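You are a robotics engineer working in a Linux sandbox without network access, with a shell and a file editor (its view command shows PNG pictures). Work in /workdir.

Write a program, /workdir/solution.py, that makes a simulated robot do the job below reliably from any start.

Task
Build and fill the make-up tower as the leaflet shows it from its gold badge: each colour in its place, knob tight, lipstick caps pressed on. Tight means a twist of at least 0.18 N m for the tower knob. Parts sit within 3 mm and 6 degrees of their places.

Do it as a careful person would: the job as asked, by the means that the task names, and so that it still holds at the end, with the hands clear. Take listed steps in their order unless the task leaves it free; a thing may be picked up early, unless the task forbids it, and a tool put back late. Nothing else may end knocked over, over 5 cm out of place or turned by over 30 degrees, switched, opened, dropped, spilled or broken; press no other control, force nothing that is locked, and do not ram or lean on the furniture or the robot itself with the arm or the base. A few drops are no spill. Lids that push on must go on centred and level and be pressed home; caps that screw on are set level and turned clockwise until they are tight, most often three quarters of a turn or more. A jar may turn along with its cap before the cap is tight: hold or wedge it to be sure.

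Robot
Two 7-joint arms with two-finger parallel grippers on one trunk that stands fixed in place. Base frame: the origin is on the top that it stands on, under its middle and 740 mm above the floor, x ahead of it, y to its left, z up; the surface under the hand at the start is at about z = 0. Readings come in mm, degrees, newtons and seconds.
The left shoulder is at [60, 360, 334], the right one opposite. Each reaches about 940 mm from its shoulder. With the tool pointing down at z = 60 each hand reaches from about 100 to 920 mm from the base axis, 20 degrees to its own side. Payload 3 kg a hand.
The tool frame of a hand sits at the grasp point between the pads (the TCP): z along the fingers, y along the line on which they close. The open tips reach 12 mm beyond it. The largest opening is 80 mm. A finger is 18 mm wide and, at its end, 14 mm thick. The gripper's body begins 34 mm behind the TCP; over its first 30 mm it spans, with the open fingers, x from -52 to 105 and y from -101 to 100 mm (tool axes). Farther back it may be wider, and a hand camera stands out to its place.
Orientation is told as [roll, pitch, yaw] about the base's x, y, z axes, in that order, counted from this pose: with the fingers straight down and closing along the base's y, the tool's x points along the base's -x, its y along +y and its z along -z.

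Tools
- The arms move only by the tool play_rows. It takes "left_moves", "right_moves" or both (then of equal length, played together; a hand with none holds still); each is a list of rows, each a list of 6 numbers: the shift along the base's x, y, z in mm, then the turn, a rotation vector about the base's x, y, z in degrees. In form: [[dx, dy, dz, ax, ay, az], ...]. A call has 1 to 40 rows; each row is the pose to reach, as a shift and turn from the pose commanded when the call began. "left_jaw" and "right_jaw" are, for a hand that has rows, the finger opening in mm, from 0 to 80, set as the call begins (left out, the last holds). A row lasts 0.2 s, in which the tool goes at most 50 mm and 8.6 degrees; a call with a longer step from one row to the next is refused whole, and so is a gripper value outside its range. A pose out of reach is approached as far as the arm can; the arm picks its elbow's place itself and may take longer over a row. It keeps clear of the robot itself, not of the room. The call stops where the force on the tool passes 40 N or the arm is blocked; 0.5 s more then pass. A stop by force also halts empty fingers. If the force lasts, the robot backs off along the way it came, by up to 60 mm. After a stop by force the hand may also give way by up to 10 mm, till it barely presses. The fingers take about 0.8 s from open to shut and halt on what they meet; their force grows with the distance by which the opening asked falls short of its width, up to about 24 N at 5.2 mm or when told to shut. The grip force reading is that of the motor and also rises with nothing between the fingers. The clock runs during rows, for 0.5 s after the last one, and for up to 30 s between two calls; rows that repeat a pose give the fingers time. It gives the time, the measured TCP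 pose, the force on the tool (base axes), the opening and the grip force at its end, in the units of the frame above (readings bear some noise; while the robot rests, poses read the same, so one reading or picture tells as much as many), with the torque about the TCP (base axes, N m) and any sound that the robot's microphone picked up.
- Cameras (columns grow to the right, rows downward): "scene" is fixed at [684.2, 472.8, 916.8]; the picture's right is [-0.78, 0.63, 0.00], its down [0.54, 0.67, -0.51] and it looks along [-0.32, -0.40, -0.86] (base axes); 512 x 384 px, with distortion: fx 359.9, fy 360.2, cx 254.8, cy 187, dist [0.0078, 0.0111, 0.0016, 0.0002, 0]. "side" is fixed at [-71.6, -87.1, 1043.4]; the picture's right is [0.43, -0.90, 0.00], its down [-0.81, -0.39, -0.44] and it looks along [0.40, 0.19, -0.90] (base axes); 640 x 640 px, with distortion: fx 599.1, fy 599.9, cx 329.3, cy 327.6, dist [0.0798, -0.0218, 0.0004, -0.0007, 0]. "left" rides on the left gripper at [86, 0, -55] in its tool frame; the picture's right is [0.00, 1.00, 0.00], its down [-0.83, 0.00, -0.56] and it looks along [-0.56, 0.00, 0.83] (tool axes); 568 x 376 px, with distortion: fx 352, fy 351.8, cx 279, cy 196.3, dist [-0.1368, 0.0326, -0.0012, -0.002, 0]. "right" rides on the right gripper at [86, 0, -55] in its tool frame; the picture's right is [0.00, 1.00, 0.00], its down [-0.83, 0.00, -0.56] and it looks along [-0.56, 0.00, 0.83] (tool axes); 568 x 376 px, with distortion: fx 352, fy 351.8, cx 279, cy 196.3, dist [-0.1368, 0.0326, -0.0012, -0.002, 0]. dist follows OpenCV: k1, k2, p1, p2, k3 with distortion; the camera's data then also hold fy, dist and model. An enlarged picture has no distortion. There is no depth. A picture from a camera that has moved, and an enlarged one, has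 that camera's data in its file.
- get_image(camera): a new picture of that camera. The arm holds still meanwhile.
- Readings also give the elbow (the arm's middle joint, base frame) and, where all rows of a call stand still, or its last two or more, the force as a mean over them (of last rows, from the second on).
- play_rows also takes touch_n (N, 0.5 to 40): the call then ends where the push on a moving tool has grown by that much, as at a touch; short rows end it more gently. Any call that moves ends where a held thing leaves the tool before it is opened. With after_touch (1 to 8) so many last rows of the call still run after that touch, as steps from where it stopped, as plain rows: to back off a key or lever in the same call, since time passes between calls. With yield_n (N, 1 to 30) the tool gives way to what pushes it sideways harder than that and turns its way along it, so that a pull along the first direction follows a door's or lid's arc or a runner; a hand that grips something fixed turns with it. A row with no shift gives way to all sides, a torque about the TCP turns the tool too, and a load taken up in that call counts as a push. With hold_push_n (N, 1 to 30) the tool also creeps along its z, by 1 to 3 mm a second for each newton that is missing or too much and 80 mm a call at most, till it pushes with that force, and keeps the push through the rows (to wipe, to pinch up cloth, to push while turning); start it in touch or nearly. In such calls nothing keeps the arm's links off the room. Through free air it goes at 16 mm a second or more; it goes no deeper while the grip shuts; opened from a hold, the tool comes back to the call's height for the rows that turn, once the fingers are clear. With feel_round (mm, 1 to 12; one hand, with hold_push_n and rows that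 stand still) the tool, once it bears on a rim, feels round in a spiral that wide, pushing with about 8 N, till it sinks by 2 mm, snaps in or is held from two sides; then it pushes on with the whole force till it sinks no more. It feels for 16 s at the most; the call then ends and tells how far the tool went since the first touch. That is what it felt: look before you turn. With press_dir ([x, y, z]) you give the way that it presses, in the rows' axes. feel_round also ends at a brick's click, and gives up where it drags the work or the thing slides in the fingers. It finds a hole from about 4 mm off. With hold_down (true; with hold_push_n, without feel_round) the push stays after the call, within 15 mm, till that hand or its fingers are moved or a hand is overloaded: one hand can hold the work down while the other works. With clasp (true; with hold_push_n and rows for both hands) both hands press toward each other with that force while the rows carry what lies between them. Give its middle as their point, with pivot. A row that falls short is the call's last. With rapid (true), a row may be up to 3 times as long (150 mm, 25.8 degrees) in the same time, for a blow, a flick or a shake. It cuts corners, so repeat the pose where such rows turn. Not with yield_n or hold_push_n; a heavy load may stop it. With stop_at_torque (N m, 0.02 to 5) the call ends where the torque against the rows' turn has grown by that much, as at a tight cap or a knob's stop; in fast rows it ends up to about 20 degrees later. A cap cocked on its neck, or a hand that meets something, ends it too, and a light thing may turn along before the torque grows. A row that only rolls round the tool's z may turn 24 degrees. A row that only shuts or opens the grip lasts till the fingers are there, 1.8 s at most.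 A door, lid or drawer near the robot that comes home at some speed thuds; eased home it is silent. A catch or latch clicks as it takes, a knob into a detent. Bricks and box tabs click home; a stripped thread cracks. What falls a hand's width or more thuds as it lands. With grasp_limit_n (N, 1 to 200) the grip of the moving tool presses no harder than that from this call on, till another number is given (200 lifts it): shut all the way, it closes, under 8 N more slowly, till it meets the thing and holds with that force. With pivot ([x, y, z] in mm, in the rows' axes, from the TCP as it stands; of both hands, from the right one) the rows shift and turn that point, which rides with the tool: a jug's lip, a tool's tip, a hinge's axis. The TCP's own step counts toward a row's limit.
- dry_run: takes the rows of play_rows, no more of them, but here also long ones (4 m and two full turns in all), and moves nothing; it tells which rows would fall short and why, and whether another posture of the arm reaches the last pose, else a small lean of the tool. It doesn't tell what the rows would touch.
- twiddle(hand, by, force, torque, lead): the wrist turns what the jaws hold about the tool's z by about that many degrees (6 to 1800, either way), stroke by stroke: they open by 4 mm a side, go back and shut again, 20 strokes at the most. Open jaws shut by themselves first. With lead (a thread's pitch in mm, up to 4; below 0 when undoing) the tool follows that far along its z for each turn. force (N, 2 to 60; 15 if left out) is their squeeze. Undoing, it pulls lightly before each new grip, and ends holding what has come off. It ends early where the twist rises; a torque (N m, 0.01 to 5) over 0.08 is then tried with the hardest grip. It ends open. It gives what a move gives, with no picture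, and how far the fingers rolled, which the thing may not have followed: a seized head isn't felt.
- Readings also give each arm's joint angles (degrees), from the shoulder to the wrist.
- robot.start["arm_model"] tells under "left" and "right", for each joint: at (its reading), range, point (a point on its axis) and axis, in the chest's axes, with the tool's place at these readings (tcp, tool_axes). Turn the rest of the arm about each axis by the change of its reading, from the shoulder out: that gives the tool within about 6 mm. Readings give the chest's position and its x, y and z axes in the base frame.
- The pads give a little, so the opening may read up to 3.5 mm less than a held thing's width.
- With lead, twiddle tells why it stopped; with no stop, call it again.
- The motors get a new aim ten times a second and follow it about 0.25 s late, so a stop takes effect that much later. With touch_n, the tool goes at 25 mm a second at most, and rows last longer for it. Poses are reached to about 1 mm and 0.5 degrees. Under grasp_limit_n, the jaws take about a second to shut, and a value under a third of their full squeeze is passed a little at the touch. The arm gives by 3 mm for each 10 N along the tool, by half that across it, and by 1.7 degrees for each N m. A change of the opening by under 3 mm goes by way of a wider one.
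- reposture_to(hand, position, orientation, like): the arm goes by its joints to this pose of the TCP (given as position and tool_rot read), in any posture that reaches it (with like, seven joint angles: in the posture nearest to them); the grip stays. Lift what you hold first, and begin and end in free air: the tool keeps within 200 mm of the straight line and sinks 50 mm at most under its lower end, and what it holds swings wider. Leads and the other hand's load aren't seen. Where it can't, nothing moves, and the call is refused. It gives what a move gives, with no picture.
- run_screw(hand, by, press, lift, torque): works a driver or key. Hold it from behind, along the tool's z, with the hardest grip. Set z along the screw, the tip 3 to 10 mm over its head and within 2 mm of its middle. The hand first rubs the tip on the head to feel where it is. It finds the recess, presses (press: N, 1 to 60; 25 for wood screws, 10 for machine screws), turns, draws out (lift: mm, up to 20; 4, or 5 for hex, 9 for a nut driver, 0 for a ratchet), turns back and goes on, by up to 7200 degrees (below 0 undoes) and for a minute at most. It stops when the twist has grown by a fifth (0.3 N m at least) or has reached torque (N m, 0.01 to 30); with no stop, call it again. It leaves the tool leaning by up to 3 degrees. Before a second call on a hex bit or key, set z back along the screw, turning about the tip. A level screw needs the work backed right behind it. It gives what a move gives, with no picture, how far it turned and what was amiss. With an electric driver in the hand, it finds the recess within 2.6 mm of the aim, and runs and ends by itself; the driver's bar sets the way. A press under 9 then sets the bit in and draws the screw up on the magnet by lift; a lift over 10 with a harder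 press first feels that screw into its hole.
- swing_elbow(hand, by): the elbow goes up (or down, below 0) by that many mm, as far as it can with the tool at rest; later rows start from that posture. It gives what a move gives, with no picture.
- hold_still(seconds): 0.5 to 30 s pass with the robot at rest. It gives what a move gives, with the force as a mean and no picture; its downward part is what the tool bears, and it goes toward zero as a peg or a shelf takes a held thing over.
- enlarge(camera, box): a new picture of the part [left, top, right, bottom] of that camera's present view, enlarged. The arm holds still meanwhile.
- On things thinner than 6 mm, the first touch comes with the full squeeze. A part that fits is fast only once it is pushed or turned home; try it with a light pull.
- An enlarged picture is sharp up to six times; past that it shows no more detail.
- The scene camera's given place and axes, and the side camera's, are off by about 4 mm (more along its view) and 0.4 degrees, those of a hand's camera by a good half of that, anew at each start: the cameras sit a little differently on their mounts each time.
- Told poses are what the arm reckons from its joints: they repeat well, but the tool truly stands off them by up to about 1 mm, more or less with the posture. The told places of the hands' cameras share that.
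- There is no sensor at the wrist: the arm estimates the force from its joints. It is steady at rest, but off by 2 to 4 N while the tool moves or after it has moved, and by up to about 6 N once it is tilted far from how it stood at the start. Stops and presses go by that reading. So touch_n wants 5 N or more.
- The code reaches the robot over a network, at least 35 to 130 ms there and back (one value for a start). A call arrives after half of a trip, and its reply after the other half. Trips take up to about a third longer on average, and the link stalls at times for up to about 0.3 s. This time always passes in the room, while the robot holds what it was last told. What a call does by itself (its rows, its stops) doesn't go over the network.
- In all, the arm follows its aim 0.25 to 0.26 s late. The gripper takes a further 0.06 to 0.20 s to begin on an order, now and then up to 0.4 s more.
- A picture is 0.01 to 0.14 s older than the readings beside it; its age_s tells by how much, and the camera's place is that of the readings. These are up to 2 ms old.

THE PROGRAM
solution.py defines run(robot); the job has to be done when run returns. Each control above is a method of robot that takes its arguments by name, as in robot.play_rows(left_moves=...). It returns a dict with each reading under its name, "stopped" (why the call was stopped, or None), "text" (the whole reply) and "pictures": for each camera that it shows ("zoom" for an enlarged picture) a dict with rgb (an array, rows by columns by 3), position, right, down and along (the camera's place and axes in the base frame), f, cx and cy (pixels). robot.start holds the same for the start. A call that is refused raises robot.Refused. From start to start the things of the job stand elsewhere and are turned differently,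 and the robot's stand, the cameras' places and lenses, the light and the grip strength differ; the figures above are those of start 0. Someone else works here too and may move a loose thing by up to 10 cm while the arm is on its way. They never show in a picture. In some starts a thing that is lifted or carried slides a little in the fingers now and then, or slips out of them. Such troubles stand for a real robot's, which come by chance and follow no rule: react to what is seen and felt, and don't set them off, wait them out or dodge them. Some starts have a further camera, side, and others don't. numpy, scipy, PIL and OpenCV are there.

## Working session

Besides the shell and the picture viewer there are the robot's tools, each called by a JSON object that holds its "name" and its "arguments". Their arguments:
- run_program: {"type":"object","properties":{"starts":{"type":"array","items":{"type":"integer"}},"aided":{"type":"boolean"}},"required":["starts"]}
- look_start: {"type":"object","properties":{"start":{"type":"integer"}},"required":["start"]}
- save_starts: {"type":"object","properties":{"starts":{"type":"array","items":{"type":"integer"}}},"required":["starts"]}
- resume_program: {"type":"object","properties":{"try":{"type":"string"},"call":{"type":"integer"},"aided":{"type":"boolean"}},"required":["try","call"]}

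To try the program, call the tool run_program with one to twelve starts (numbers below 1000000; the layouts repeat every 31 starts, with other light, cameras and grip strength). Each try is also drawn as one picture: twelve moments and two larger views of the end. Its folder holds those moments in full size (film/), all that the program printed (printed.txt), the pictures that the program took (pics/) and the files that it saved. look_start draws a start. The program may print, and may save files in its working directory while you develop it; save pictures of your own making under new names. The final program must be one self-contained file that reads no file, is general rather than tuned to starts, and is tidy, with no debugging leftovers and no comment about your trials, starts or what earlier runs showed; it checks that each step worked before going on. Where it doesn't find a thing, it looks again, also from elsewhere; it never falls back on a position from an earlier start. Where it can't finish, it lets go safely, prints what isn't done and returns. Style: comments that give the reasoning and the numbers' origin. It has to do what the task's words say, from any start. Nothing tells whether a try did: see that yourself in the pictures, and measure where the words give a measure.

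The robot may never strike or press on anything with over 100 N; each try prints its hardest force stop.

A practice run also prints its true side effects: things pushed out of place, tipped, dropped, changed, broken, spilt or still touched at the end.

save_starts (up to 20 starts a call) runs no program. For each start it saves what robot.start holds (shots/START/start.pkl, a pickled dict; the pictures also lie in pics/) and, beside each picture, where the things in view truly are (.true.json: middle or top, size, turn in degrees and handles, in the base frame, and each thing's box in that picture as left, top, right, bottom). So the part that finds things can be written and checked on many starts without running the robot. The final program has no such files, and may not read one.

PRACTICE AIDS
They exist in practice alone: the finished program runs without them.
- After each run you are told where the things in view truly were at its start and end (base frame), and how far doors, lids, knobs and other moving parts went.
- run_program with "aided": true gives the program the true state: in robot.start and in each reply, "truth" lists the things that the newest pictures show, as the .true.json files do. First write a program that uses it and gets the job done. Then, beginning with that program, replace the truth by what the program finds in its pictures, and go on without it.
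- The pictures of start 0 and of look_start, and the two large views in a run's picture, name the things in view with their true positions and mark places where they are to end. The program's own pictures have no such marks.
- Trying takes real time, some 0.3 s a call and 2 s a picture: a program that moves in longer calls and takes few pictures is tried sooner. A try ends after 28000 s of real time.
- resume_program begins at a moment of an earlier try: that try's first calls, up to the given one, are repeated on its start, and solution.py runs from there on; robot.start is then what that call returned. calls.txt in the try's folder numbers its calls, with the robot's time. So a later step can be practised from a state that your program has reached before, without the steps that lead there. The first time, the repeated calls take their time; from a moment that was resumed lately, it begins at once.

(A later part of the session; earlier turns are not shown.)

{"name": "run_program", "arguments": {"starts": [111,114,116,117,119,120,121,124,128,131,144,149]}}

```text
start 111: the program ran to its end; ended at 1095 s after 622 calls; force stops 0; side effects: none; picture: runs/035_start111/film.png
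truly, at the start (base frame, mm): make-up tower base middle [383.0, -11.0, 45.0], turned -92.0 degrees; divider fin middle [313.0, 233.0, 32.0], turned -93.0 degrees; blue night cream pot middle [181.0, 53.0, 17.0], turned 53.0 degrees; red lipstick middle [456.0, -332.0, 32.0], turned -4.0 degrees; divider fin middle [347.0, 232.0, 32.0], turned -93.0 degrees; green clay mask pot middle [71.0, 103.0, 17.0], turned 35.0 degrees; pink lipstick middle [198.0, -160.0, 32.0], turned 120.0 degrees; divider fin middle [381.0, 230.0, 32.0], turned -93.0 degrees; yellow lip butter pot middle [457.0, 136.0, 17.0], turned 144.0 degrees; purple lipstick middle [403.0, -189.0, 32.0], turned 86.0 degrees; divider fin middle [415.0, 228.0, 32.0], turned -93.0 degrees; black eye gel pot middle [342.0, 318.0, 17.0], turned -159.0 degrees; orange lipstick middle [436.0, -235.0, 32.0], turned 42.0 degrees; lipstick tray middle [585.0, 245.0, 11.0], turned 34.0 degrees; gold lipstick cap middle [188.0, -74.0, 19.0], turned 75.0 degrees; gold lipstick cap middle [391.0, -284.0, 19.0], turned 134.0 degrees
truly, at the end (base frame, mm): make-up tower base middle [384.0, -10.0, 45.0], turned -92.0 degrees; divider fin middle [382.0, -58.0, 42.0], turned -92.0 degrees; blue night cream pot middle [347.0, 29.0, 31.0], turned 124.0 degrees; red lipstick middle [344.0, -8.0, 108.0], turned -75.0 degrees; divider fin middle [385.0, 38.0, 42.0], turned -92.0 degrees; green clay mask pot middle [420.0, -48.0, 31.0], turned -13.0 degrees; pink lipstick middle [423.0, -11.0, 108.0], turned -107.0 degrees; divider fin middle [431.0, -11.0, 42.0], turned 179.0 degrees; yellow lip butter pot middle [422.0, 27.0, 31.0], turned 157.0 degrees; purple lipstick middle [381.0, -49.0, 108.0], turned 143.0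 degrees; divider fin middle [336.0, -8.0, 42.0], turned 178.0 degrees; black eye gel pot middle [344.0, -47.0, 31.0], turned 78.0 degrees; orange lipstick middle [384.0, 31.0, 108.0], turned 99.0 degrees; lipstick tray middle [383.0, -10.0, 81.0], turned -2.0 degrees; gold lipstick cap middle [423.0, -11.0, 129.0], turned 73.0 degrees; gold lipstick cap middle [384.0, 31.0, 129.0], turned 131.0 degrees
The tower is built and filled.

start 114: the program ran to its end; ended at 909 s after 544 calls; force stops 0; side effects: none; picture: runs/035_start114/film.png
truly, at the start (base frame, mm): make-up tower base middle [352.0, -81.0, 45.0], turned -90.0 degrees; divider fin middle [278.0, 90.0, 32.0], turned -95.0 degrees; blue night cream pot middle [155.0, 33.0, 17.0], turned 170.0 degrees; red lipstick middle [374.0, -430.0, 32.0], turned -126.0 degrees; divider fin middle [312.0, 86.0, 32.0], turned -95.0 degrees; green clay mask pot middle [432.0, 352.0, 17.0], turned 146.0 degrees; pink lipstick middle [373.0, -200.0, 32.0], turned 22.0 degrees; divider fin middle [346.0, 83.0, 32.0], turned -95.0 degrees; yellow lip butter pot middle [208.0, 258.0, 17.0], turned -179.0 degrees; purple lipstick middle [523.0, -372.0, 32.0], turned -14.0 degrees; divider fin middle [379.0, 80.0, 32.0], turned -95.0 degrees; black eye gel pot middle [133.0, 169.0, 17.0], turned -96.0 degrees; orange lipstick middle [433.0, -227.0, 32.0], turned -13.0 degrees; lipstick tray middle [490.0, 166.0, 11.0], turned 62.0 degrees; gold lipstick cap middle [214.0, -89.0, 19.0], turned 175.0 degrees; gold lipstick cap middle [348.0, -252.0, 19.0], turned -95.0 degrees
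truly, at the end (base frame, mm): make-up tower base middle [351.0, -81.0, 45.0], turned -86.0 degrees; divider fin middle [347.0, -33.0, 42.0], turned -86.0 degrees; blue night cream pot middle [312.0, -46.0, 31.0], turned -113.0 degrees; red lipstick middle [310.0, -84.0, 108.0], turned -121.0 degrees; divider fin middle [398.0, -78.0, 42.0], turned -176.0 degrees; green clay mask pot middle [391.0, -117.0, 31.0], turned 105.0 degrees; pink lipstick middle [390.0, -79.0, 108.0], turned -109.0 degrees; divider fin middle [354.0, -129.0, 42.0], turned -85.0 degrees; yellow lip butter pot middle [386.0, -40.0, 31.0], turned -114.0 degrees; purple lipstick middle [353.0, -122.0, 108.0], turned -54.0 degrees; divider fin middle [304.0, -85.0, 42.0], turned 4.0 degrees; black eye gel pot middle [316.0, -121.0, 31.0], turned -153.0 degrees; orange lipstick middle [347.0, -42.0, 108.0], turned -53.0 degrees; lipstick tray middle [350.0, -82.0, 81.0], turned 95.0 degrees; gold lipstick cap middle [353.0, -122.0, 129.0], turned -152.0 degrees; gold lipstick cap middle [390.0, -79.0, 129.0], turned -137.0 degrees
The tower is built and filled.

start 116: the program ran to its end; ended at 945 s after 339 calls; force stops 0; side effects: none; picture: runs/035_start116/film.png
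truly, at the start (base frame, mm): make-up tower base middle [364.0, 205.0, 45.0], turned 63.0 degrees; divider fin middle [290.0, 438.0, 32.0], turned -115.0 degrees; blue night cream pot middle [122.0, 483.0, 17.0], turned 131.0 degrees; red lipstick middle [76.0, -19.0, 32.0], turned 87.0 degrees; divider fin middle [321.0, 424.0, 32.0], turned -115.0 degrees; green clay mask pot middle [222.0, 387.0, 17.0], turned -77.0 degrees; pink lipstick middle [193.0, 285.0, 32.0], turned 175.0 degrees; divider fin middle [352.0, 410.0, 32.0], turned -115.0 degrees; yellow lip butter pot middle [376.0, 569.0, 17.0], turned 112.0 degrees; purple lipstick middle [153.0, 265.0, 32.0], turned 7.0 degrees; divider fin middle [383.0, 395.0, 32.0], turned -115.0 degrees; black eye gel pot middle [344.0, 640.0, 17.0], turned 177.0 degrees; orange lipstick middle [513.0, 57.0, 32.0], turned -4.0 degrees; lipstick tray middle [570.0, 459.0, 11.0], turned 146.0 degrees; gold lipstick cap middle [423.0, 34.0, 19.0], turned -6.0 degrees; gold lipstick cap middle [110.0, -88.0, 19.0], turned 51.0 degrees
truly, at the end (base frame, mm): make-up tower base middle [365.0, 146.0, 45.0], turned 101.0 degrees; divider fin middle [374.0, 100.0, 42.0], turned 101.0 degrees; blue night cream pot middle [122.0, 483.0, 17.0], turned 131.0 degrees; red lipstick middle [76.0, -19.0, 32.0], turned 87.0 degrees; divider fin middle [318.0, 137.0, 42.0], turned -169.0 degrees; green clay mask pot middle [321.0, 175.0, 31.0], turned 83.0 degrees; pink lipstick middle [193.0, 285.0, 32.0], turned 175.0 degrees; divider fin middle [356.0, 193.0, 42.0], turned -79.0 degrees; yellow lip butter pot middle [334.0, 102.0, 31.0], turned -42.0 degrees; purple lipstick middle [153.0, 265.0, 32.0], turned 7.0 degrees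; divider fin middle [411.0, 156.0, 42.0], turned -169.0 degrees; black eye gel pot middle [394.0, 190.0, 31.0], turned -171.0 degrees; orange lipstick middle [513.0, 57.0, 32.0], turned -4.0 degrees; lipstick tray middle [570.0, 459.0, 11.0], turned 146.0 degrees; gold lipstick cap middle [423.0, 34.0, 19.0], turned -6.0 degrees; gold lipstick cap middle [110.0, -88.0, 19.0], turned 51.0 degrees
Stopped: the green pot can't be gripped. Not done: green pot, blue pot, tray, knob, purple lipstick, pink lipstick, orange lipstick, red lipstick, cap, cap, cap, cap

start 117: the program ran to its end; ended at 1090 s after 643 calls; force stops 0; side effects: none; picture: runs/035_start117/film.png
truly, at the start (base frame, mm): make-up tower base middle [293.0, 97.0, 45.0], turned 146.0 degrees; divider fin middle [172.0, 306.0, 32.0], turned -109.0 degrees; blue night cream pot middle [514.0, 150.0, 17.0], turned -41.0 degrees; red lipstick middle [326.0, -85.0, 32.0], turned 50.0 degrees; divider fin middle [204.0, 295.0, 32.0], turned -109.0 degrees; green clay mask pot middle [226.0, 388.0, 17.0], turned 139.0 degrees; pink lipstick middle [401.0, -64.0, 32.0], turned 113.0 degrees; divider fin middle [236.0, 284.0, 32.0], turned -109.0 degrees; yellow lip butter pot middle [416.0, 426.0, 17.0], turned 105.0 degrees; purple lipstick middle [448.0, -135.0, 32.0], turned -136.0 degrees; divider fin middle [268.0, 273.0, 32.0], turned -109.0 degrees; black eye gel pot middle [513.0, 402.0, 17.0], turned 26.0 degrees; orange lipstick middle [138.0, -173.0, 32.0], turned -155.0 degrees; lipstick tray middle [491.0, 291.0, 11.0], turned -89.0 degrees; gold lipstick cap middle [270.0, -298.0, 19.0], turned 74.0 degrees; gold lipstick cap middle [482.0, -202.0, 19.0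], turned 44.0 degrees
truly, at the end (base frame, mm): make-up tower base middle [362.0, 57.0, 45.0], turned 100.0 degrees; divider fin middle [370.0, 10.0, 42.0], turned -80.0 degrees; blue night cream pot middle [406.0, 26.0, 31.0], turned 119.0 degrees; red lipstick middle [402.0, 64.0, 108.0], turned 16.0 degrees; divider fin middle [315.0, 48.0, 42.0], turned -169.0 degrees; green clay mask pot middle [319.0, 86.0, 31.0], turned -32.0 degrees; pink lipstick middle [322.0, 50.0, 108.0], turned 138.0 degrees; divider fin middle [354.0, 105.0, 42.0], turned 100.0 degrees; yellow lip butter pot middle [332.0, 13.0, 31.0], turned -35.0 degrees; purple lipstick middle [354.0, 97.0, 108.0], turned -172.0 degrees; divider fin middle [409.0, 66.0, 42.0], turned -170.0 degrees; black eye gel pot middle [392.0, 100.0, 31.0], turned 96.0 degrees; orange lipstick middle [369.0, 18.0, 108.0], turned -70.0 degrees; lipstick tray middle [362.0, 57.0, 81.0], turned -80.0 degrees; gold lipstick cap middle [402.0, 64.0, 129.0], turned 24.0 degrees; gold lipstick cap middle [354.0, 97.0, 129.0], turned 40.0 degrees
The tower is built and filled.

start 119: the program ran to its end; ended at 1019 s after 602 calls; force stops 0; side effects: none; picture: runs/035_start119/film.png
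truly, at the start (base frame, mm): make-up tower base middle [466.0, -14.0, 45.0], turned 70.0 degrees; divider fin middle [308.0, 193.0, 32.0], turned -58.0 degrees; blue night cream pot middle [176.0, 154.0, 17.0], turned 70.0 degrees; red lipstick middle [409.0, -265.0, 32.0], turned 132.0 degrees; divider fin middle [337.0, 211.0, 32.0], turned -58.0 degrees; green clay mask pot middle [92.0, 191.0, 17.0], turned -55.0 degrees; pink lipstick middle [325.0, -19.0, 32.0], turned -161.0 degrees; divider fin middle [365.0, 230.0, 32.0], turned -58.0 degrees; yellow lip butter pot middle [367.0, 373.0, 17.0], turned -6.0 degrees; purple lipstick middle [98.0, -184.0, 32.0], turned -111.0 degrees; divider fin middle [394.0, 248.0, 32.0], turned -58.0 degrees; black eye gel pot middle [254.0, 331.0, 17.0], turned -94.0 degrees; orange lipstick middle [329.0, -164.0, 32.0], turned -52.0 degrees; lipstick tray middle [526.0, 214.0, 11.0], turned 178.0 degrees; gold lipstick cap middle [170.0, -178.0, 19.0], turned 132.0 degrees; gold lipstick cap middle [463.0, -199.0, 19.0], turned 169.0 degrees
truly, at the end (base frame, mm): make-up tower base middle [466.0, -15.0, 45.0], turned 70.0 degrees; divider fin middle [482.0, 29.0, 42.0], turned -111.0 degrees; blue night cream pot middle [487.0, -64.0, 31.0], turned 3.0 degrees; red lipstick middle [503.0, -30.0, 108.0], turned 126.0 degrees; divider fin middle [512.0, -33.0, 42.0], turned 160.0 degrees; green clay mask pot middle [443.0, 33.0, 31.0], turned 118.0 degrees; pink lipstick middle [427.0, -2.0, 108.0], turned -166.0 degrees; divider fin middle [421.0, 1.0, 42.0], turned 161.0 degrees; yellow lip butter pot middle [417.0, -37.0, 31.0], turned -162.0 degrees; purple lipstick middle [479.0, 21.0, 108.0], turned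 49.0 degrees; divider fin middle [449.0, -61.0, 42.0], turned -109.0 degrees; black eye gel pot middle [513.0, 6.0, 31.0], turned -24.0 degrees; orange lipstick middle [451.0, -54.0, 108.0], turned -27.0 degrees; lipstick tray middle [465.0, -16.0, 81.0], turned 160.0 degrees; gold lipstick cap middle [427.0, -2.0, 129.0], turned -129.0 degrees; gold lipstick cap middle [479.0, 21.0, 129.0], turned 163.0 degrees
The tower is built and filled.

start 120: the program ran to its end; ended at 1177 s after 727 calls; force stops 0; side effects: none; picture: runs/035_start120/film.png
truly, at the start (base frame, mm): make-up tower base middle [345.0, 39.0, 45.0], turned -179.0 degrees; divider fin middle [193.0, 203.0, 32.0], turned -84.0 degrees; blue night cream pot middle [228.0, 303.0, 17.0], turned 66.0 degrees; red lipstick middle [381.0, -125.0, 32.0], turned -137.0 degrees; divider fin middle [227.0, 206.0, 32.0], turned -84.0 degrees; green clay mask pot middle [278.0, 503.0, 17.0], turned 65.0 degrees; pink lipstick middle [133.0, -88.0, 32.0], turned -11.0 degrees; divider fin middle [261.0, 210.0, 32.0], turned -84.0 degrees; yellow lip butter pot middle [401.0, 448.0, 17.0], turned 107.0 degrees; purple lipstick middle [472.0, 31.0, 32.0], turned 174.0 degrees; divider fin middle [295.0, 213.0, 32.0], turned -84.0 degrees; black eye gel pot middle [328.0, 362.0, 17.0], turned 51.0 degrees; orange lipstick middle [338.0, -321.0, 32.0], turned -175.0 degrees; lipstick tray middle [532.0, 195.0, 11.0], turned 177.0 degrees; gold lipstick cap middle [279.0, -320.0, 19.0], turned 143.0 degrees; gold lipstick cap middle [395.0, -195.0, 19.0], turned -131.0 degrees
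truly, at the end (base frame, mm): make-up tower base middle [345.0, 39.0, 45.0], turned -178.0 degrees; divider fin middle [392.0, 41.0, 42.0], turned 2.0 degrees; blue night cream pot middle [382.0, 79.0, 31.0], turned 142.0 degrees; red lipstick middle [343.0, 78.0, 108.0], turned -166.0 degrees; divider fin middle [346.0, -8.0, 42.0], turned -88.0 degrees; green clay mask pot middle [309.0, 0.0, 31.0], turned -103.0 degrees; pink lipstick middle [345.0, -2.0, 108.0], turned -54.0 degrees; divider fin middle [298.0, 37.0, 42.0], turned -179.0 degrees; yellow lip butter pot middle [384.0, 2.0, 31.0], turned 73.0 degrees; purple lipstick middle [304.0, 37.0, 108.0], turned -135.0 degrees; divider fin middle [343.0, 87.0, 42.0], turned -88.0 degrees; black eye gel pot middle [306.0, 75.0, 31.0], turned -52.0 degrees; orange lipstick middle [384.0, 39.0, 108.0], turned -172.0 degrees; lipstick tray middle [344.0, 38.0, 81.0], turned -179.0 degrees; gold lipstick cap middle [343.0, 78.0, 129.0], turned 83.0 degrees; gold lipstick cap middle [345.0, -2.0, 129.0], turned -132.0 degrees
The tower is built and filled.

start 121: the program ran to its end; ended at 1179 s after 672 calls; force stops 0; side effects: none; picture: runs/035_start121/film.png
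truly, at the start (base frame, mm): make-up tower base middle [195.0, -106.0, 45.0], turned -34.0 degrees; divider fin middle [271.0, 105.0, 32.0], turned -87.0 degrees; blue night cream pot middle [373.0, 223.0, 17.0], turned -161.0 degrees; red lipstick middle [347.0, -46.0, 32.0], turned 168.0 degrees; divider fin middle [305.0, 107.0, 32.0], turned -87.0 degrees; green clay mask pot middle [283.0, 376.0, 17.0], turned -172.0 degrees; pink lipstick middle [470.0, -218.0, 32.0], turned -13.0 degrees; divider fin middle [339.0, 109.0, 32.0], turned -87.0 degrees; yellow lip butter pot middle [108.0, 148.0, 17.0], turned -142.0 degrees; purple lipstick middle [174.0, -305.0, 32.0], turned -99.0 degrees; divider fin middle [373.0, 111.0, 32.0], turned -87.0 degrees; black eye gel pot middle [210.0, 164.0, 17.0], turned -24.0 degrees; orange lipstick middle [458.0, -317.0, 32.0], turned -113.0 degrees; lipstick tray middle [503.0, 121.0, 11.0], turned 111.0 degrees; gold lipstick cap middle [556.0, -76.0, 19.0], turned 6.0 degrees; gold lipstick cap middle [369.0, -134.0, 19.0], turned -69.0 degrees
truly, at the end (base frame, mm): make-up tower base middle [243.0, -90.0, 45.0], turned -34.0 degrees; divider fin middle [270.0, -50.0, 42.0], turned -123.0 degrees; blue night cream pot middle [191.0, -100.0, 31.0], turned 29.0 degrees; red lipstick middle [222.0, -124.0, 108.0], turned 0.0 degrees; divider fin middle [203.0, -64.0, 42.0], turned 146.0 degrees; green clay mask pot middle [295.0, -80.0, 31.0], turned -56.0 degrees; pink lipstick middle [265.0, -56.0, 108.0], turned -17.0 degrees; divider fin middle [283.0, -117.0, 42.0], turned -35.0 degrees; yellow lip butter pot middle [233.0, -38.0, 31.0], turned -25.0 degrees; purple lipstick middle [277.0, -112.0, 108.0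], turned -13.0 degrees; divider fin middle [217.0, -130.0, 42.0], turned -124.0 degrees; black eye gel pot middle [254.0, -141.0, 31.0], turned -56.0 degrees; orange lipstick middle [210.0, -68.0, 108.0], turned -115.0 degrees; lipstick tray middle [244.0, -90.0, 81.0], turned 57.0 degrees; gold lipstick cap middle [277.0, -112.0, 129.0], turned 2.0 degrees; gold lipstick cap middle [210.0, -68.0, 129.0], turned 153.0 degrees
The tower is built and filled.

start 124: the program ran to its end; ended at 2146 s after 1103 calls; force stops 0; side effects: none; picture: runs/035_start124/film.png
truly, at the start (base frame, mm): make-up tower base middle [199.0, 34.0, 45.0], turned -85.0 degrees; divider fin middle [176.0, 226.0, 32.0], turned -104.0 degrees; blue night cream pot middle [364.0, 459.0, 17.0], turned 95.0 degrees; red lipstick middle [466.0, -229.0, 32.0], turned -36.0 degrees; divider fin middle [209.0, 218.0, 32.0], turned -104.0 degrees; green clay mask pot middle [541.0, 427.0, 17.0], turned -8.0 degrees; pink lipstick middle [349.0, -129.0, 32.0], turned -126.0 degrees; divider fin middle [242.0, 209.0, 32.0], turned -104.0 degrees; yellow lip butter pot middle [443.0, 450.0, 17.0], turned -46.0 degrees; purple lipstick middle [326.0, -337.0, 32.0], turned -73.0 degrees; divider fin middle [275.0, 201.0, 32.0], turned -104.0 degrees; black eye gel pot middle [184.0, 422.0, 17.0], turned -75.0 degrees; orange lipstick middle [400.0, -53.0, 32.0], turned -159.0 degrees; lipstick tray middle [412.0, 261.0, 11.0], turned -121.0 degrees; gold lipstick cap middle [186.0, -204.0, 19.0], turned 45.0 degrees; gold lipstick cap middle [485.0, 22.0, 19.0], turned 88.0 degrees
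truly, at the end (base frame, mm): make-up tower base middle [292.0, 16.0, 45.0], turned -95.0 degrees; divider fin middle [288.0, -31.0, 42.0], turned -94.0 degrees; blue night cream pot middle [258.0, 57.0, 31.0], turned -15.0 degrees; red lipstick middle [251.0, 20.0, 108.0], turned -42.0 degrees; divider fin middle [244.0, 20.0, 42.0], turned 176.0 degrees; green clay mask pot middle [327.0, -25.0, 31.0], turned -58.0 degrees; pink lipstick middle [331.0, 13.0, 108.0], turned -26.0 degrees; divider fin middle [295.0, 64.0, 42.0], turned 84.0 degrees; yellow lip butter pot middle [333.0, 51.0, 31.0], turned -20.0 degrees; purple lipstick middle [288.0, -24.0, 108.0], turned -33.0 degrees; divider fin middle [339.0, 13.0, 42.0], turned 176.0 degrees; black eye gel pot middle [252.0, -18.0, 31.0], turned 112.0 degrees; orange lipstick middle [294.0, 56.0, 108.0], turned 103.0 degrees; lipstick tray middle [291.0, 16.0, 81.0], turned 175.0 degrees; gold lipstick cap middle [251.0, 20.0, 129.0], turned 160.0 degrees; gold lipstick cap middle [288.0, -24.0, 129.0], turned 97.0 degrees
The tower is built and filled.

start 128: the program ran to its end; ended at 1100 s after 612 calls; force stops 0; side effects: none; picture: runs/035_start128/film.png
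truly, at the start (base frame, mm): make-up tower base middle [471.0, 35.0, 45.0], turned 175.0 degrees; divider fin middle [246.0, 216.0, 32.0], turned -109.0 degrees; blue night cream pot middle [294.0, -11.0, 17.0], turned -39.0 degrees; red lipstick middle [481.0, -325.0, 32.0], turned 56.0 degrees; divider fin middle [278.0, 205.0, 32.0], turned -109.0 degrees; green clay mask pot middle [233.0, 388.0, 17.0], turned -140.0 degrees; pink lipstick middle [320.0, -134.0, 32.0], turned -167.0 degrees; divider fin middle [311.0, 194.0, 32.0], turned -109.0 degrees; yellow lip butter pot middle [229.0, 111.0, 17.0], turned -126.0 degrees; purple lipstick middle [300.0, -434.0, 32.0], turned 41.0 degrees; divider fin middle [343.0, 183.0, 32.0], turned -109.0 degrees; black eye gel pot middle [382.0, 428.0, 17.0], turned 3.0 degrees; orange lipstick middle [261.0, 49.0, 32.0], turned 74.0 degrees; lipstick tray middle [509.0, 229.0, 11.0], turned -78.0 degrees; gold lipstick cap middle [162.0, -236.0, 19.0], turned 24.0 degrees; gold lipstick cap middle [512.0, -212.0, 19.0], turned -160.0 degrees
truly, at the end (base frame, mm): make-up tower base middle [469.0, 33.0, 45.0], turned 176.0 degrees; divider fin middle [516.0, 29.0, 42.0], turned -4.0 degrees; blue night cream pot middle [509.0, 68.0, 31.0], turned -15.0 degrees; red lipstick middle [471.0, 74.0, 108.0], turned 95.0 degrees; divider fin middle [422.0, 37.0, 42.0], turned 176.0 degrees; green clay mask pot middle [428.0, -2.0, 31.0], turned 79.0 degrees; pink lipstick middle [465.0, -6.0, 108.0], turned -127.0 degrees; divider fin middle [465.0, -14.0, 42.0], turned -94.0 degrees; yellow lip butter pot middle [503.0, -7.0, 31.0], turned 141.0 degrees; purple lipstick middle [428.0, 37.0, 108.0], turned 67.0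 degrees; divider fin middle [472.0, 81.0, 42.0], turned -94.0 degrees; black eye gel pot middle [433.0, 74.0, 31.0], turned 119.0 degrees; orange lipstick middle [508.0, 31.0, 108.0], turned 69.0 degrees; lipstick tray middle [469.0, 34.0, 81.0], turned -95.0 degrees; gold lipstick cap middle [471.0, 74.0, 129.0], turned 109.0 degrees; gold lipstick cap middle [428.0, 37.0, 129.0], turned -166.0 degrees
The tower is built and filled.

start 131: the program ran to its end; ended at 1191 s after 662 calls; force stops 1, the hardest at 40 N; side effects: none; picture: runs/035_start131/film.png
truly, at the start (base frame, mm): make-up tower base middle [250.0, -200.0, 45.0], turned -90.0 degrees; divider fin middle [245.0, -17.0, 32.0], turned -68.0 degrees; blue night cream pot middle [24.0, -198.0, 17.0], turned 42.0 degrees; red lipstick middle [160.0, -69.0, 32.0], turned -174.0 degrees; divider fin middle [276.0, -4.0, 32.0], turned -68.0 degrees; green clay mask pot middle [58.0, 131.0, 17.0], turned 103.0 degrees; pink lipstick middle [468.0, -449.0, 32.0], turned 67.0 degrees; divider fin middle [308.0, 8.0, 32.0], turned -68.0 degrees; yellow lip butter pot middle [411.0, 119.0, 17.0], turned -94.0 degrees; purple lipstick middle [244.0, -341.0, 32.0], turned 146.0 degrees; divider fin middle [340.0, 21.0, 32.0], turned -68.0 degrees; black eye gel pot middle [-71.0, -64.0, 17.0], turned 75.0 degrees; orange lipstick middle [345.0, -455.0, 32.0], turned 107.0 degrees; lipstick tray middle [429.0, -148.0, 11.0], turned 6.0 degrees; gold lipstick cap middle [455.0, -331.0, 19.0], turned 92.0 degrees; gold lipstick cap middle [222.0, -417.0, 19.0], turned 105.0 degrees
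truly, at the end (base frame, mm): make-up tower base middle [258.0, -160.0, 45.0], turned 91.0 degrees; divider fin middle [258.0, -112.0, 42.0], turned -90.0 degrees; blue night cream pot middle [297.0, -198.0, 31.0], turned -49.0 degrees; red lipstick middle [297.0, -161.0, 108.0], turned -129.0 degrees; divider fin middle [259.0, -208.0, 42.0], turned 91.0 degrees; green clay mask pot middle [220.0, -123.0, 31.0], turned -122.0 degrees; pink lipstick middle [217.0, -161.0, 108.0], turned -158.0 degrees; divider fin middle [211.0, -161.0, 42.0], turned -179.0 degrees; yellow lip butter pot middle [221.0, -198.0, 31.0], turned 102.0 degrees; purple lipstick middle [258.0, -120.0, 108.0], turned 54.0 degrees; divider fin middle [305.0, -160.0, 42.0], turned 0.0 degrees; black eye gel pot middle [294.0, -123.0, 31.0], turned -107.0 degrees; orange lipstick middle [259.0, -201.0, 108.0], turned 167.0 degrees; lipstick tray middle [258.0, -161.0, 81.0], turned 0.0 degrees; gold lipstick cap middle [297.0, -161.0, 129.0], turned 175.0 degrees; gold lipstick cap middle [259.0, -201.0, 129.0], turned 134.0 degrees
The tower is built and filled.

start 144: the program ran to its end; ended at 1083 s after 679 calls; force stops 0; side effects: none; picture: runs/035_start144/film.png
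truly, at the start (base frame, mm): make-up tower base middle [311.0, 67.0, 45.0], turned -87.0 degrees; divider fin middle [255.0, 221.0, 32.0], turned -89.0 degrees; blue night cream pot middle [240.0, 324.0, 17.0], turned 116.0 degrees; red lipstick middle [268.0, -183.0, 32.0], turned 5.0 degrees; divider fin middle [289.0, 222.0, 32.0], turned -89.0 degrees; green clay mask pot middle [325.0, 325.0, 17.0], turned -158.0 degrees; pink lipstick middle [290.0, -55.0, 32.0], turned 112.0 degrees; divider fin middle [323.0, 222.0, 32.0], turned -89.0 degrees; yellow lip butter pot middle [114.0, 180.0, 17.0], turned 82.0 degrees; purple lipstick middle [380.0, -118.0, 32.0], turned -145.0 degrees; divider fin middle [357.0, 223.0, 32.0], turned -89.0 degrees; black eye gel pot middle [185.0, 482.0, 17.0], turned 148.0 degrees; orange lipstick middle [102.0, -128.0, 32.0], turned 10.0 degrees; lipstick tray middle [493.0, 385.0, 11.0], turned 119.0 degrees; gold lipstick cap middle [429.0, 235.0, 19.0], turned 151.0 degrees; gold lipstick cap middle [426.0, -233.0, 19.0], turned -74.0 degrees
truly, at the end (base frame, mm): make-up tower base middle [311.0, 69.0, 45.0], turned -97.0 degrees; divider fin middle [305.0, 21.0, 42.0], turned -97.0 degrees; blue night cream pot middle [278.0, 111.0, 31.0], turned -73.0 degrees; red lipstick middle [272.0, 74.0, 108.0], turned -3.0 degrees; divider fin middle [264.0, 74.0, 42.0], turned 173.0 degrees; green clay mask pot middle [344.0, 27.0, 31.0], turned -166.0 degrees; pink lipstick middle [350.0, 64.0, 108.0], turned -17.0 degrees; divider fin middle [358.0, 63.0, 42.0], turned 173.0 degrees; yellow lip butter pot middle [352.0, 101.0, 31.0], turned 165.0 degrees; purple lipstick middle [305.0, 30.0, 108.0], turned -107.0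 degrees; divider fin middle [317.0, 116.0, 42.0], turned -97.0 degrees; black eye gel pot middle [269.0, 36.0, 31.0], turned -8.0 degrees; orange lipstick middle [315.0, 109.0, 108.0], turned -43.0 degrees; lipstick tray middle [311.0, 69.0, 81.0], turned -7.0 degrees; gold lipstick cap middle [315.0, 109.0, 129.0], turned 143.0 degrees; gold lipstick cap middle [350.0, 64.0, 129.0], turned -67.0 degrees
The tower is built and filled.

start 149: the program ran to its end; ended at 1148 s after 674 calls; force stops 0; side effects: none; picture: runs/035_start149/film.png
truly, at the start (base frame, mm): make-up tower base middle [255.0, 99.0, 45.0], turned -148.0 degrees; divider fin middle [233.0, 305.0, 32.0], turned -84.0 degrees; blue night cream pot middle [36.0, 181.0, 17.0], turned -68.0 degrees; red lipstick middle [484.0, -20.0, 32.0], turned 52.0 degrees; divider fin middle [267.0, 309.0, 32.0], turned -84.0 degrees; green clay mask pot middle [466.0, 431.0, 17.0], turned 127.0 degrees; pink lipstick middle [519.0, -155.0, 32.0], turned -16.0 degrees; divider fin middle [301.0, 313.0, 32.0], turned -84.0 degrees; yellow lip butter pot middle [338.0, 512.0, 17.0], turned 57.0 degrees; purple lipstick middle [163.0, -103.0, 32.0], turned -123.0 degrees; divider fin middle [335.0, 316.0, 32.0], turned -84.0 degrees; black eye gel pot middle [242.0, 429.0, 17.0], turned 172.0 degrees; orange lipstick middle [477.0, 59.0, 32.0], turned 25.0 degrees; lipstick tray middle [504.0, 252.0, 11.0], turned 87.0 degrees; gold lipstick cap middle [103.0, -116.0, 19.0], turned 157.0 degrees; gold lipstick cap middle [137.0, -225.0, 19.0], turned -34.0 degrees
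truly, at the end (base frame, mm): make-up tower base middle [286.0, 80.0, 45.0], turned -149.0 degrees; divider fin middle [326.0, 104.0, 42.0], turned 30.0 degrees; blue night cream pot middle [299.0, 130.0, 31.0], turned 33.0 degrees; red lipstick middle [265.0, 114.0, 108.0], turned 37.0 degrees; divider fin middle [310.0, 39.0, 42.0], turned -59.0 degrees; green clay mask pot middle [272.0, 28.0, 31.0], turned 23.0 degrees; pink lipstick middle [306.0, 46.0, 108.0], turned -30.0 degrees; divider fin middle [261.0, 121.0, 42.0], turned -59.0 degrees; yellow lip butter pot middle [338.0, 67.0, 31.0], turned 13.0 degrees; purple lipstick middle [251.0, 59.0, 108.0], turned -119.0 degrees; divider fin middle [244.0, 55.0, 42.0], turned 32.0 degrees; black eye gel pot middle [236.0, 93.0, 31.0], turned 11.0 degrees; orange lipstick middle [319.0, 101.0, 108.0], turned 63.0 degrees; lipstick tray middle [286.0, 80.0, 81.0], turned 121.0 degrees; gold lipstick cap middle [319.0, 101.0, 129.0], turned 122.0 degrees; gold lipstick cap middle [265.0, 114.0, 129.0], turned -154.0 degrees
The tower is built and filled.
```

```bash
cd /workdir; ls runs/035_start116 runs/035_start116/pics | tail -30; tail -70 runs/035_start116/calls.txt | cut -c1-250; tail -8 /tmp/m_all.txt | cut -c1-200
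```

```text
330_right.json
330_right.png
334_right.json
334_right.png
337_right.json
337_right.png
341_right.json
341_right.png
345_right.json
345_right.png
348_right.json
348_right.png
352_right.json
352_right.png
356_right.json
356_right.png
361_right.json
361_right.png
365_right.json
365_right.png
369_right.json
369_right.png
372_right.json
372_right.png
376_right.json
376_right.png
380_right.json
380_right.png
383_right.json
383_right.png
270 628.1 s play_rows
271 629.5 s play_rows
272 629.6 s get_image
273 629.7 s dry_run
274 633.1 s play_rows
275 633.2 s get_image
276 663.3 s dry_run
277 667.0 s play_rows
278 667.0 s get_image
279 667.2 s dry_run
280 672.4 s play_rows
281 673.7 s play_rows
282 673.8 s get_image
283 674.0 s dry_run
284 677.4 s play_rows
285 677.5 s get_image
286 707.6 s dry_run
287 711.0 s play_rows
288 711.1 s get_image
289 711.3 s dry_run
290 716.3 s play_rows
291 717.7 s play_rows
292 717.8 s get_image
293 718.0 s dry_run
294 721.6 s play_rows
295 721.7 s get_image
296 751.8 s dry_run
297 755.2 s play_rows
298 755.3 s get_image
299 755.5 s dry_run
300 760.6 s play_rows
301 762.0 s play_rows
302 762.1 s get_image
303 762.3 s dry_run
304 765.7 s play_rows
305 765.8 s get_image
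306 795.9 s dry_run
307 799.5 s play_rows
308 799.6 s get_image
309 799.8 s dry_run
310 805.0 s play_rows
311 806.4 s play_rows
312 806.5 s get_image
313 811.0 s play_rows
314 817.0 s reposture_to
315 817.1 s dry_run
316 820.9 s play_rows
317 821.0 s get_image
318 851.1 s dry_run
319 854.6 s play_rows
320 854.6 s get_image
321 854.8 s dry_run
322 860.2 s play_rows
323 861.6 s play_rows
324 861.7 s get_image
325 861.9 s dry_run
326 865.5 s play_rows
327 865.6 s get_image
328 895.7 s dry_run
329 899.1 s play_rows
330 899.2 s get_image
331 899.4 s dry_run
332 904.6 s play_rows
333 906.0 s play_rows
334 906.1 s get_image
335 906.2 s dry_run
336 909.6 s play_rows
337 909.8 s get_image
338 943.5 s play_rows
339 945.0 s reposture_to
23 ok calls 542 sim 685 cpu 61 ['138 dry left [323. 309. 210.] [ 52. -74. -69. 172. -53.  67. 120.]', '233 repost', '415 repost']
24 ok calls 538 sim 678 cpu 78 ['139 repost', '407 repost', '493 repost']
25 ok calls 504 sim 615 cpu 57 ['107 repost', '214 repost', '458 repost']
26 ok calls 501 sim 613 cpu 54 ['60 repost']
27 ok calls 503 sim 624 cpu 60 ['350 repost', '458 repost']
28 ok calls 524 sim 631 cpu 202 []
29 ok calls 524 sim 672 cpu 148 ['83 repost', '390 repost', '432 repost']
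30 ok calls 499 sim 603 cpu 75 ['188 repost', '370 repost', '499 repost']
```

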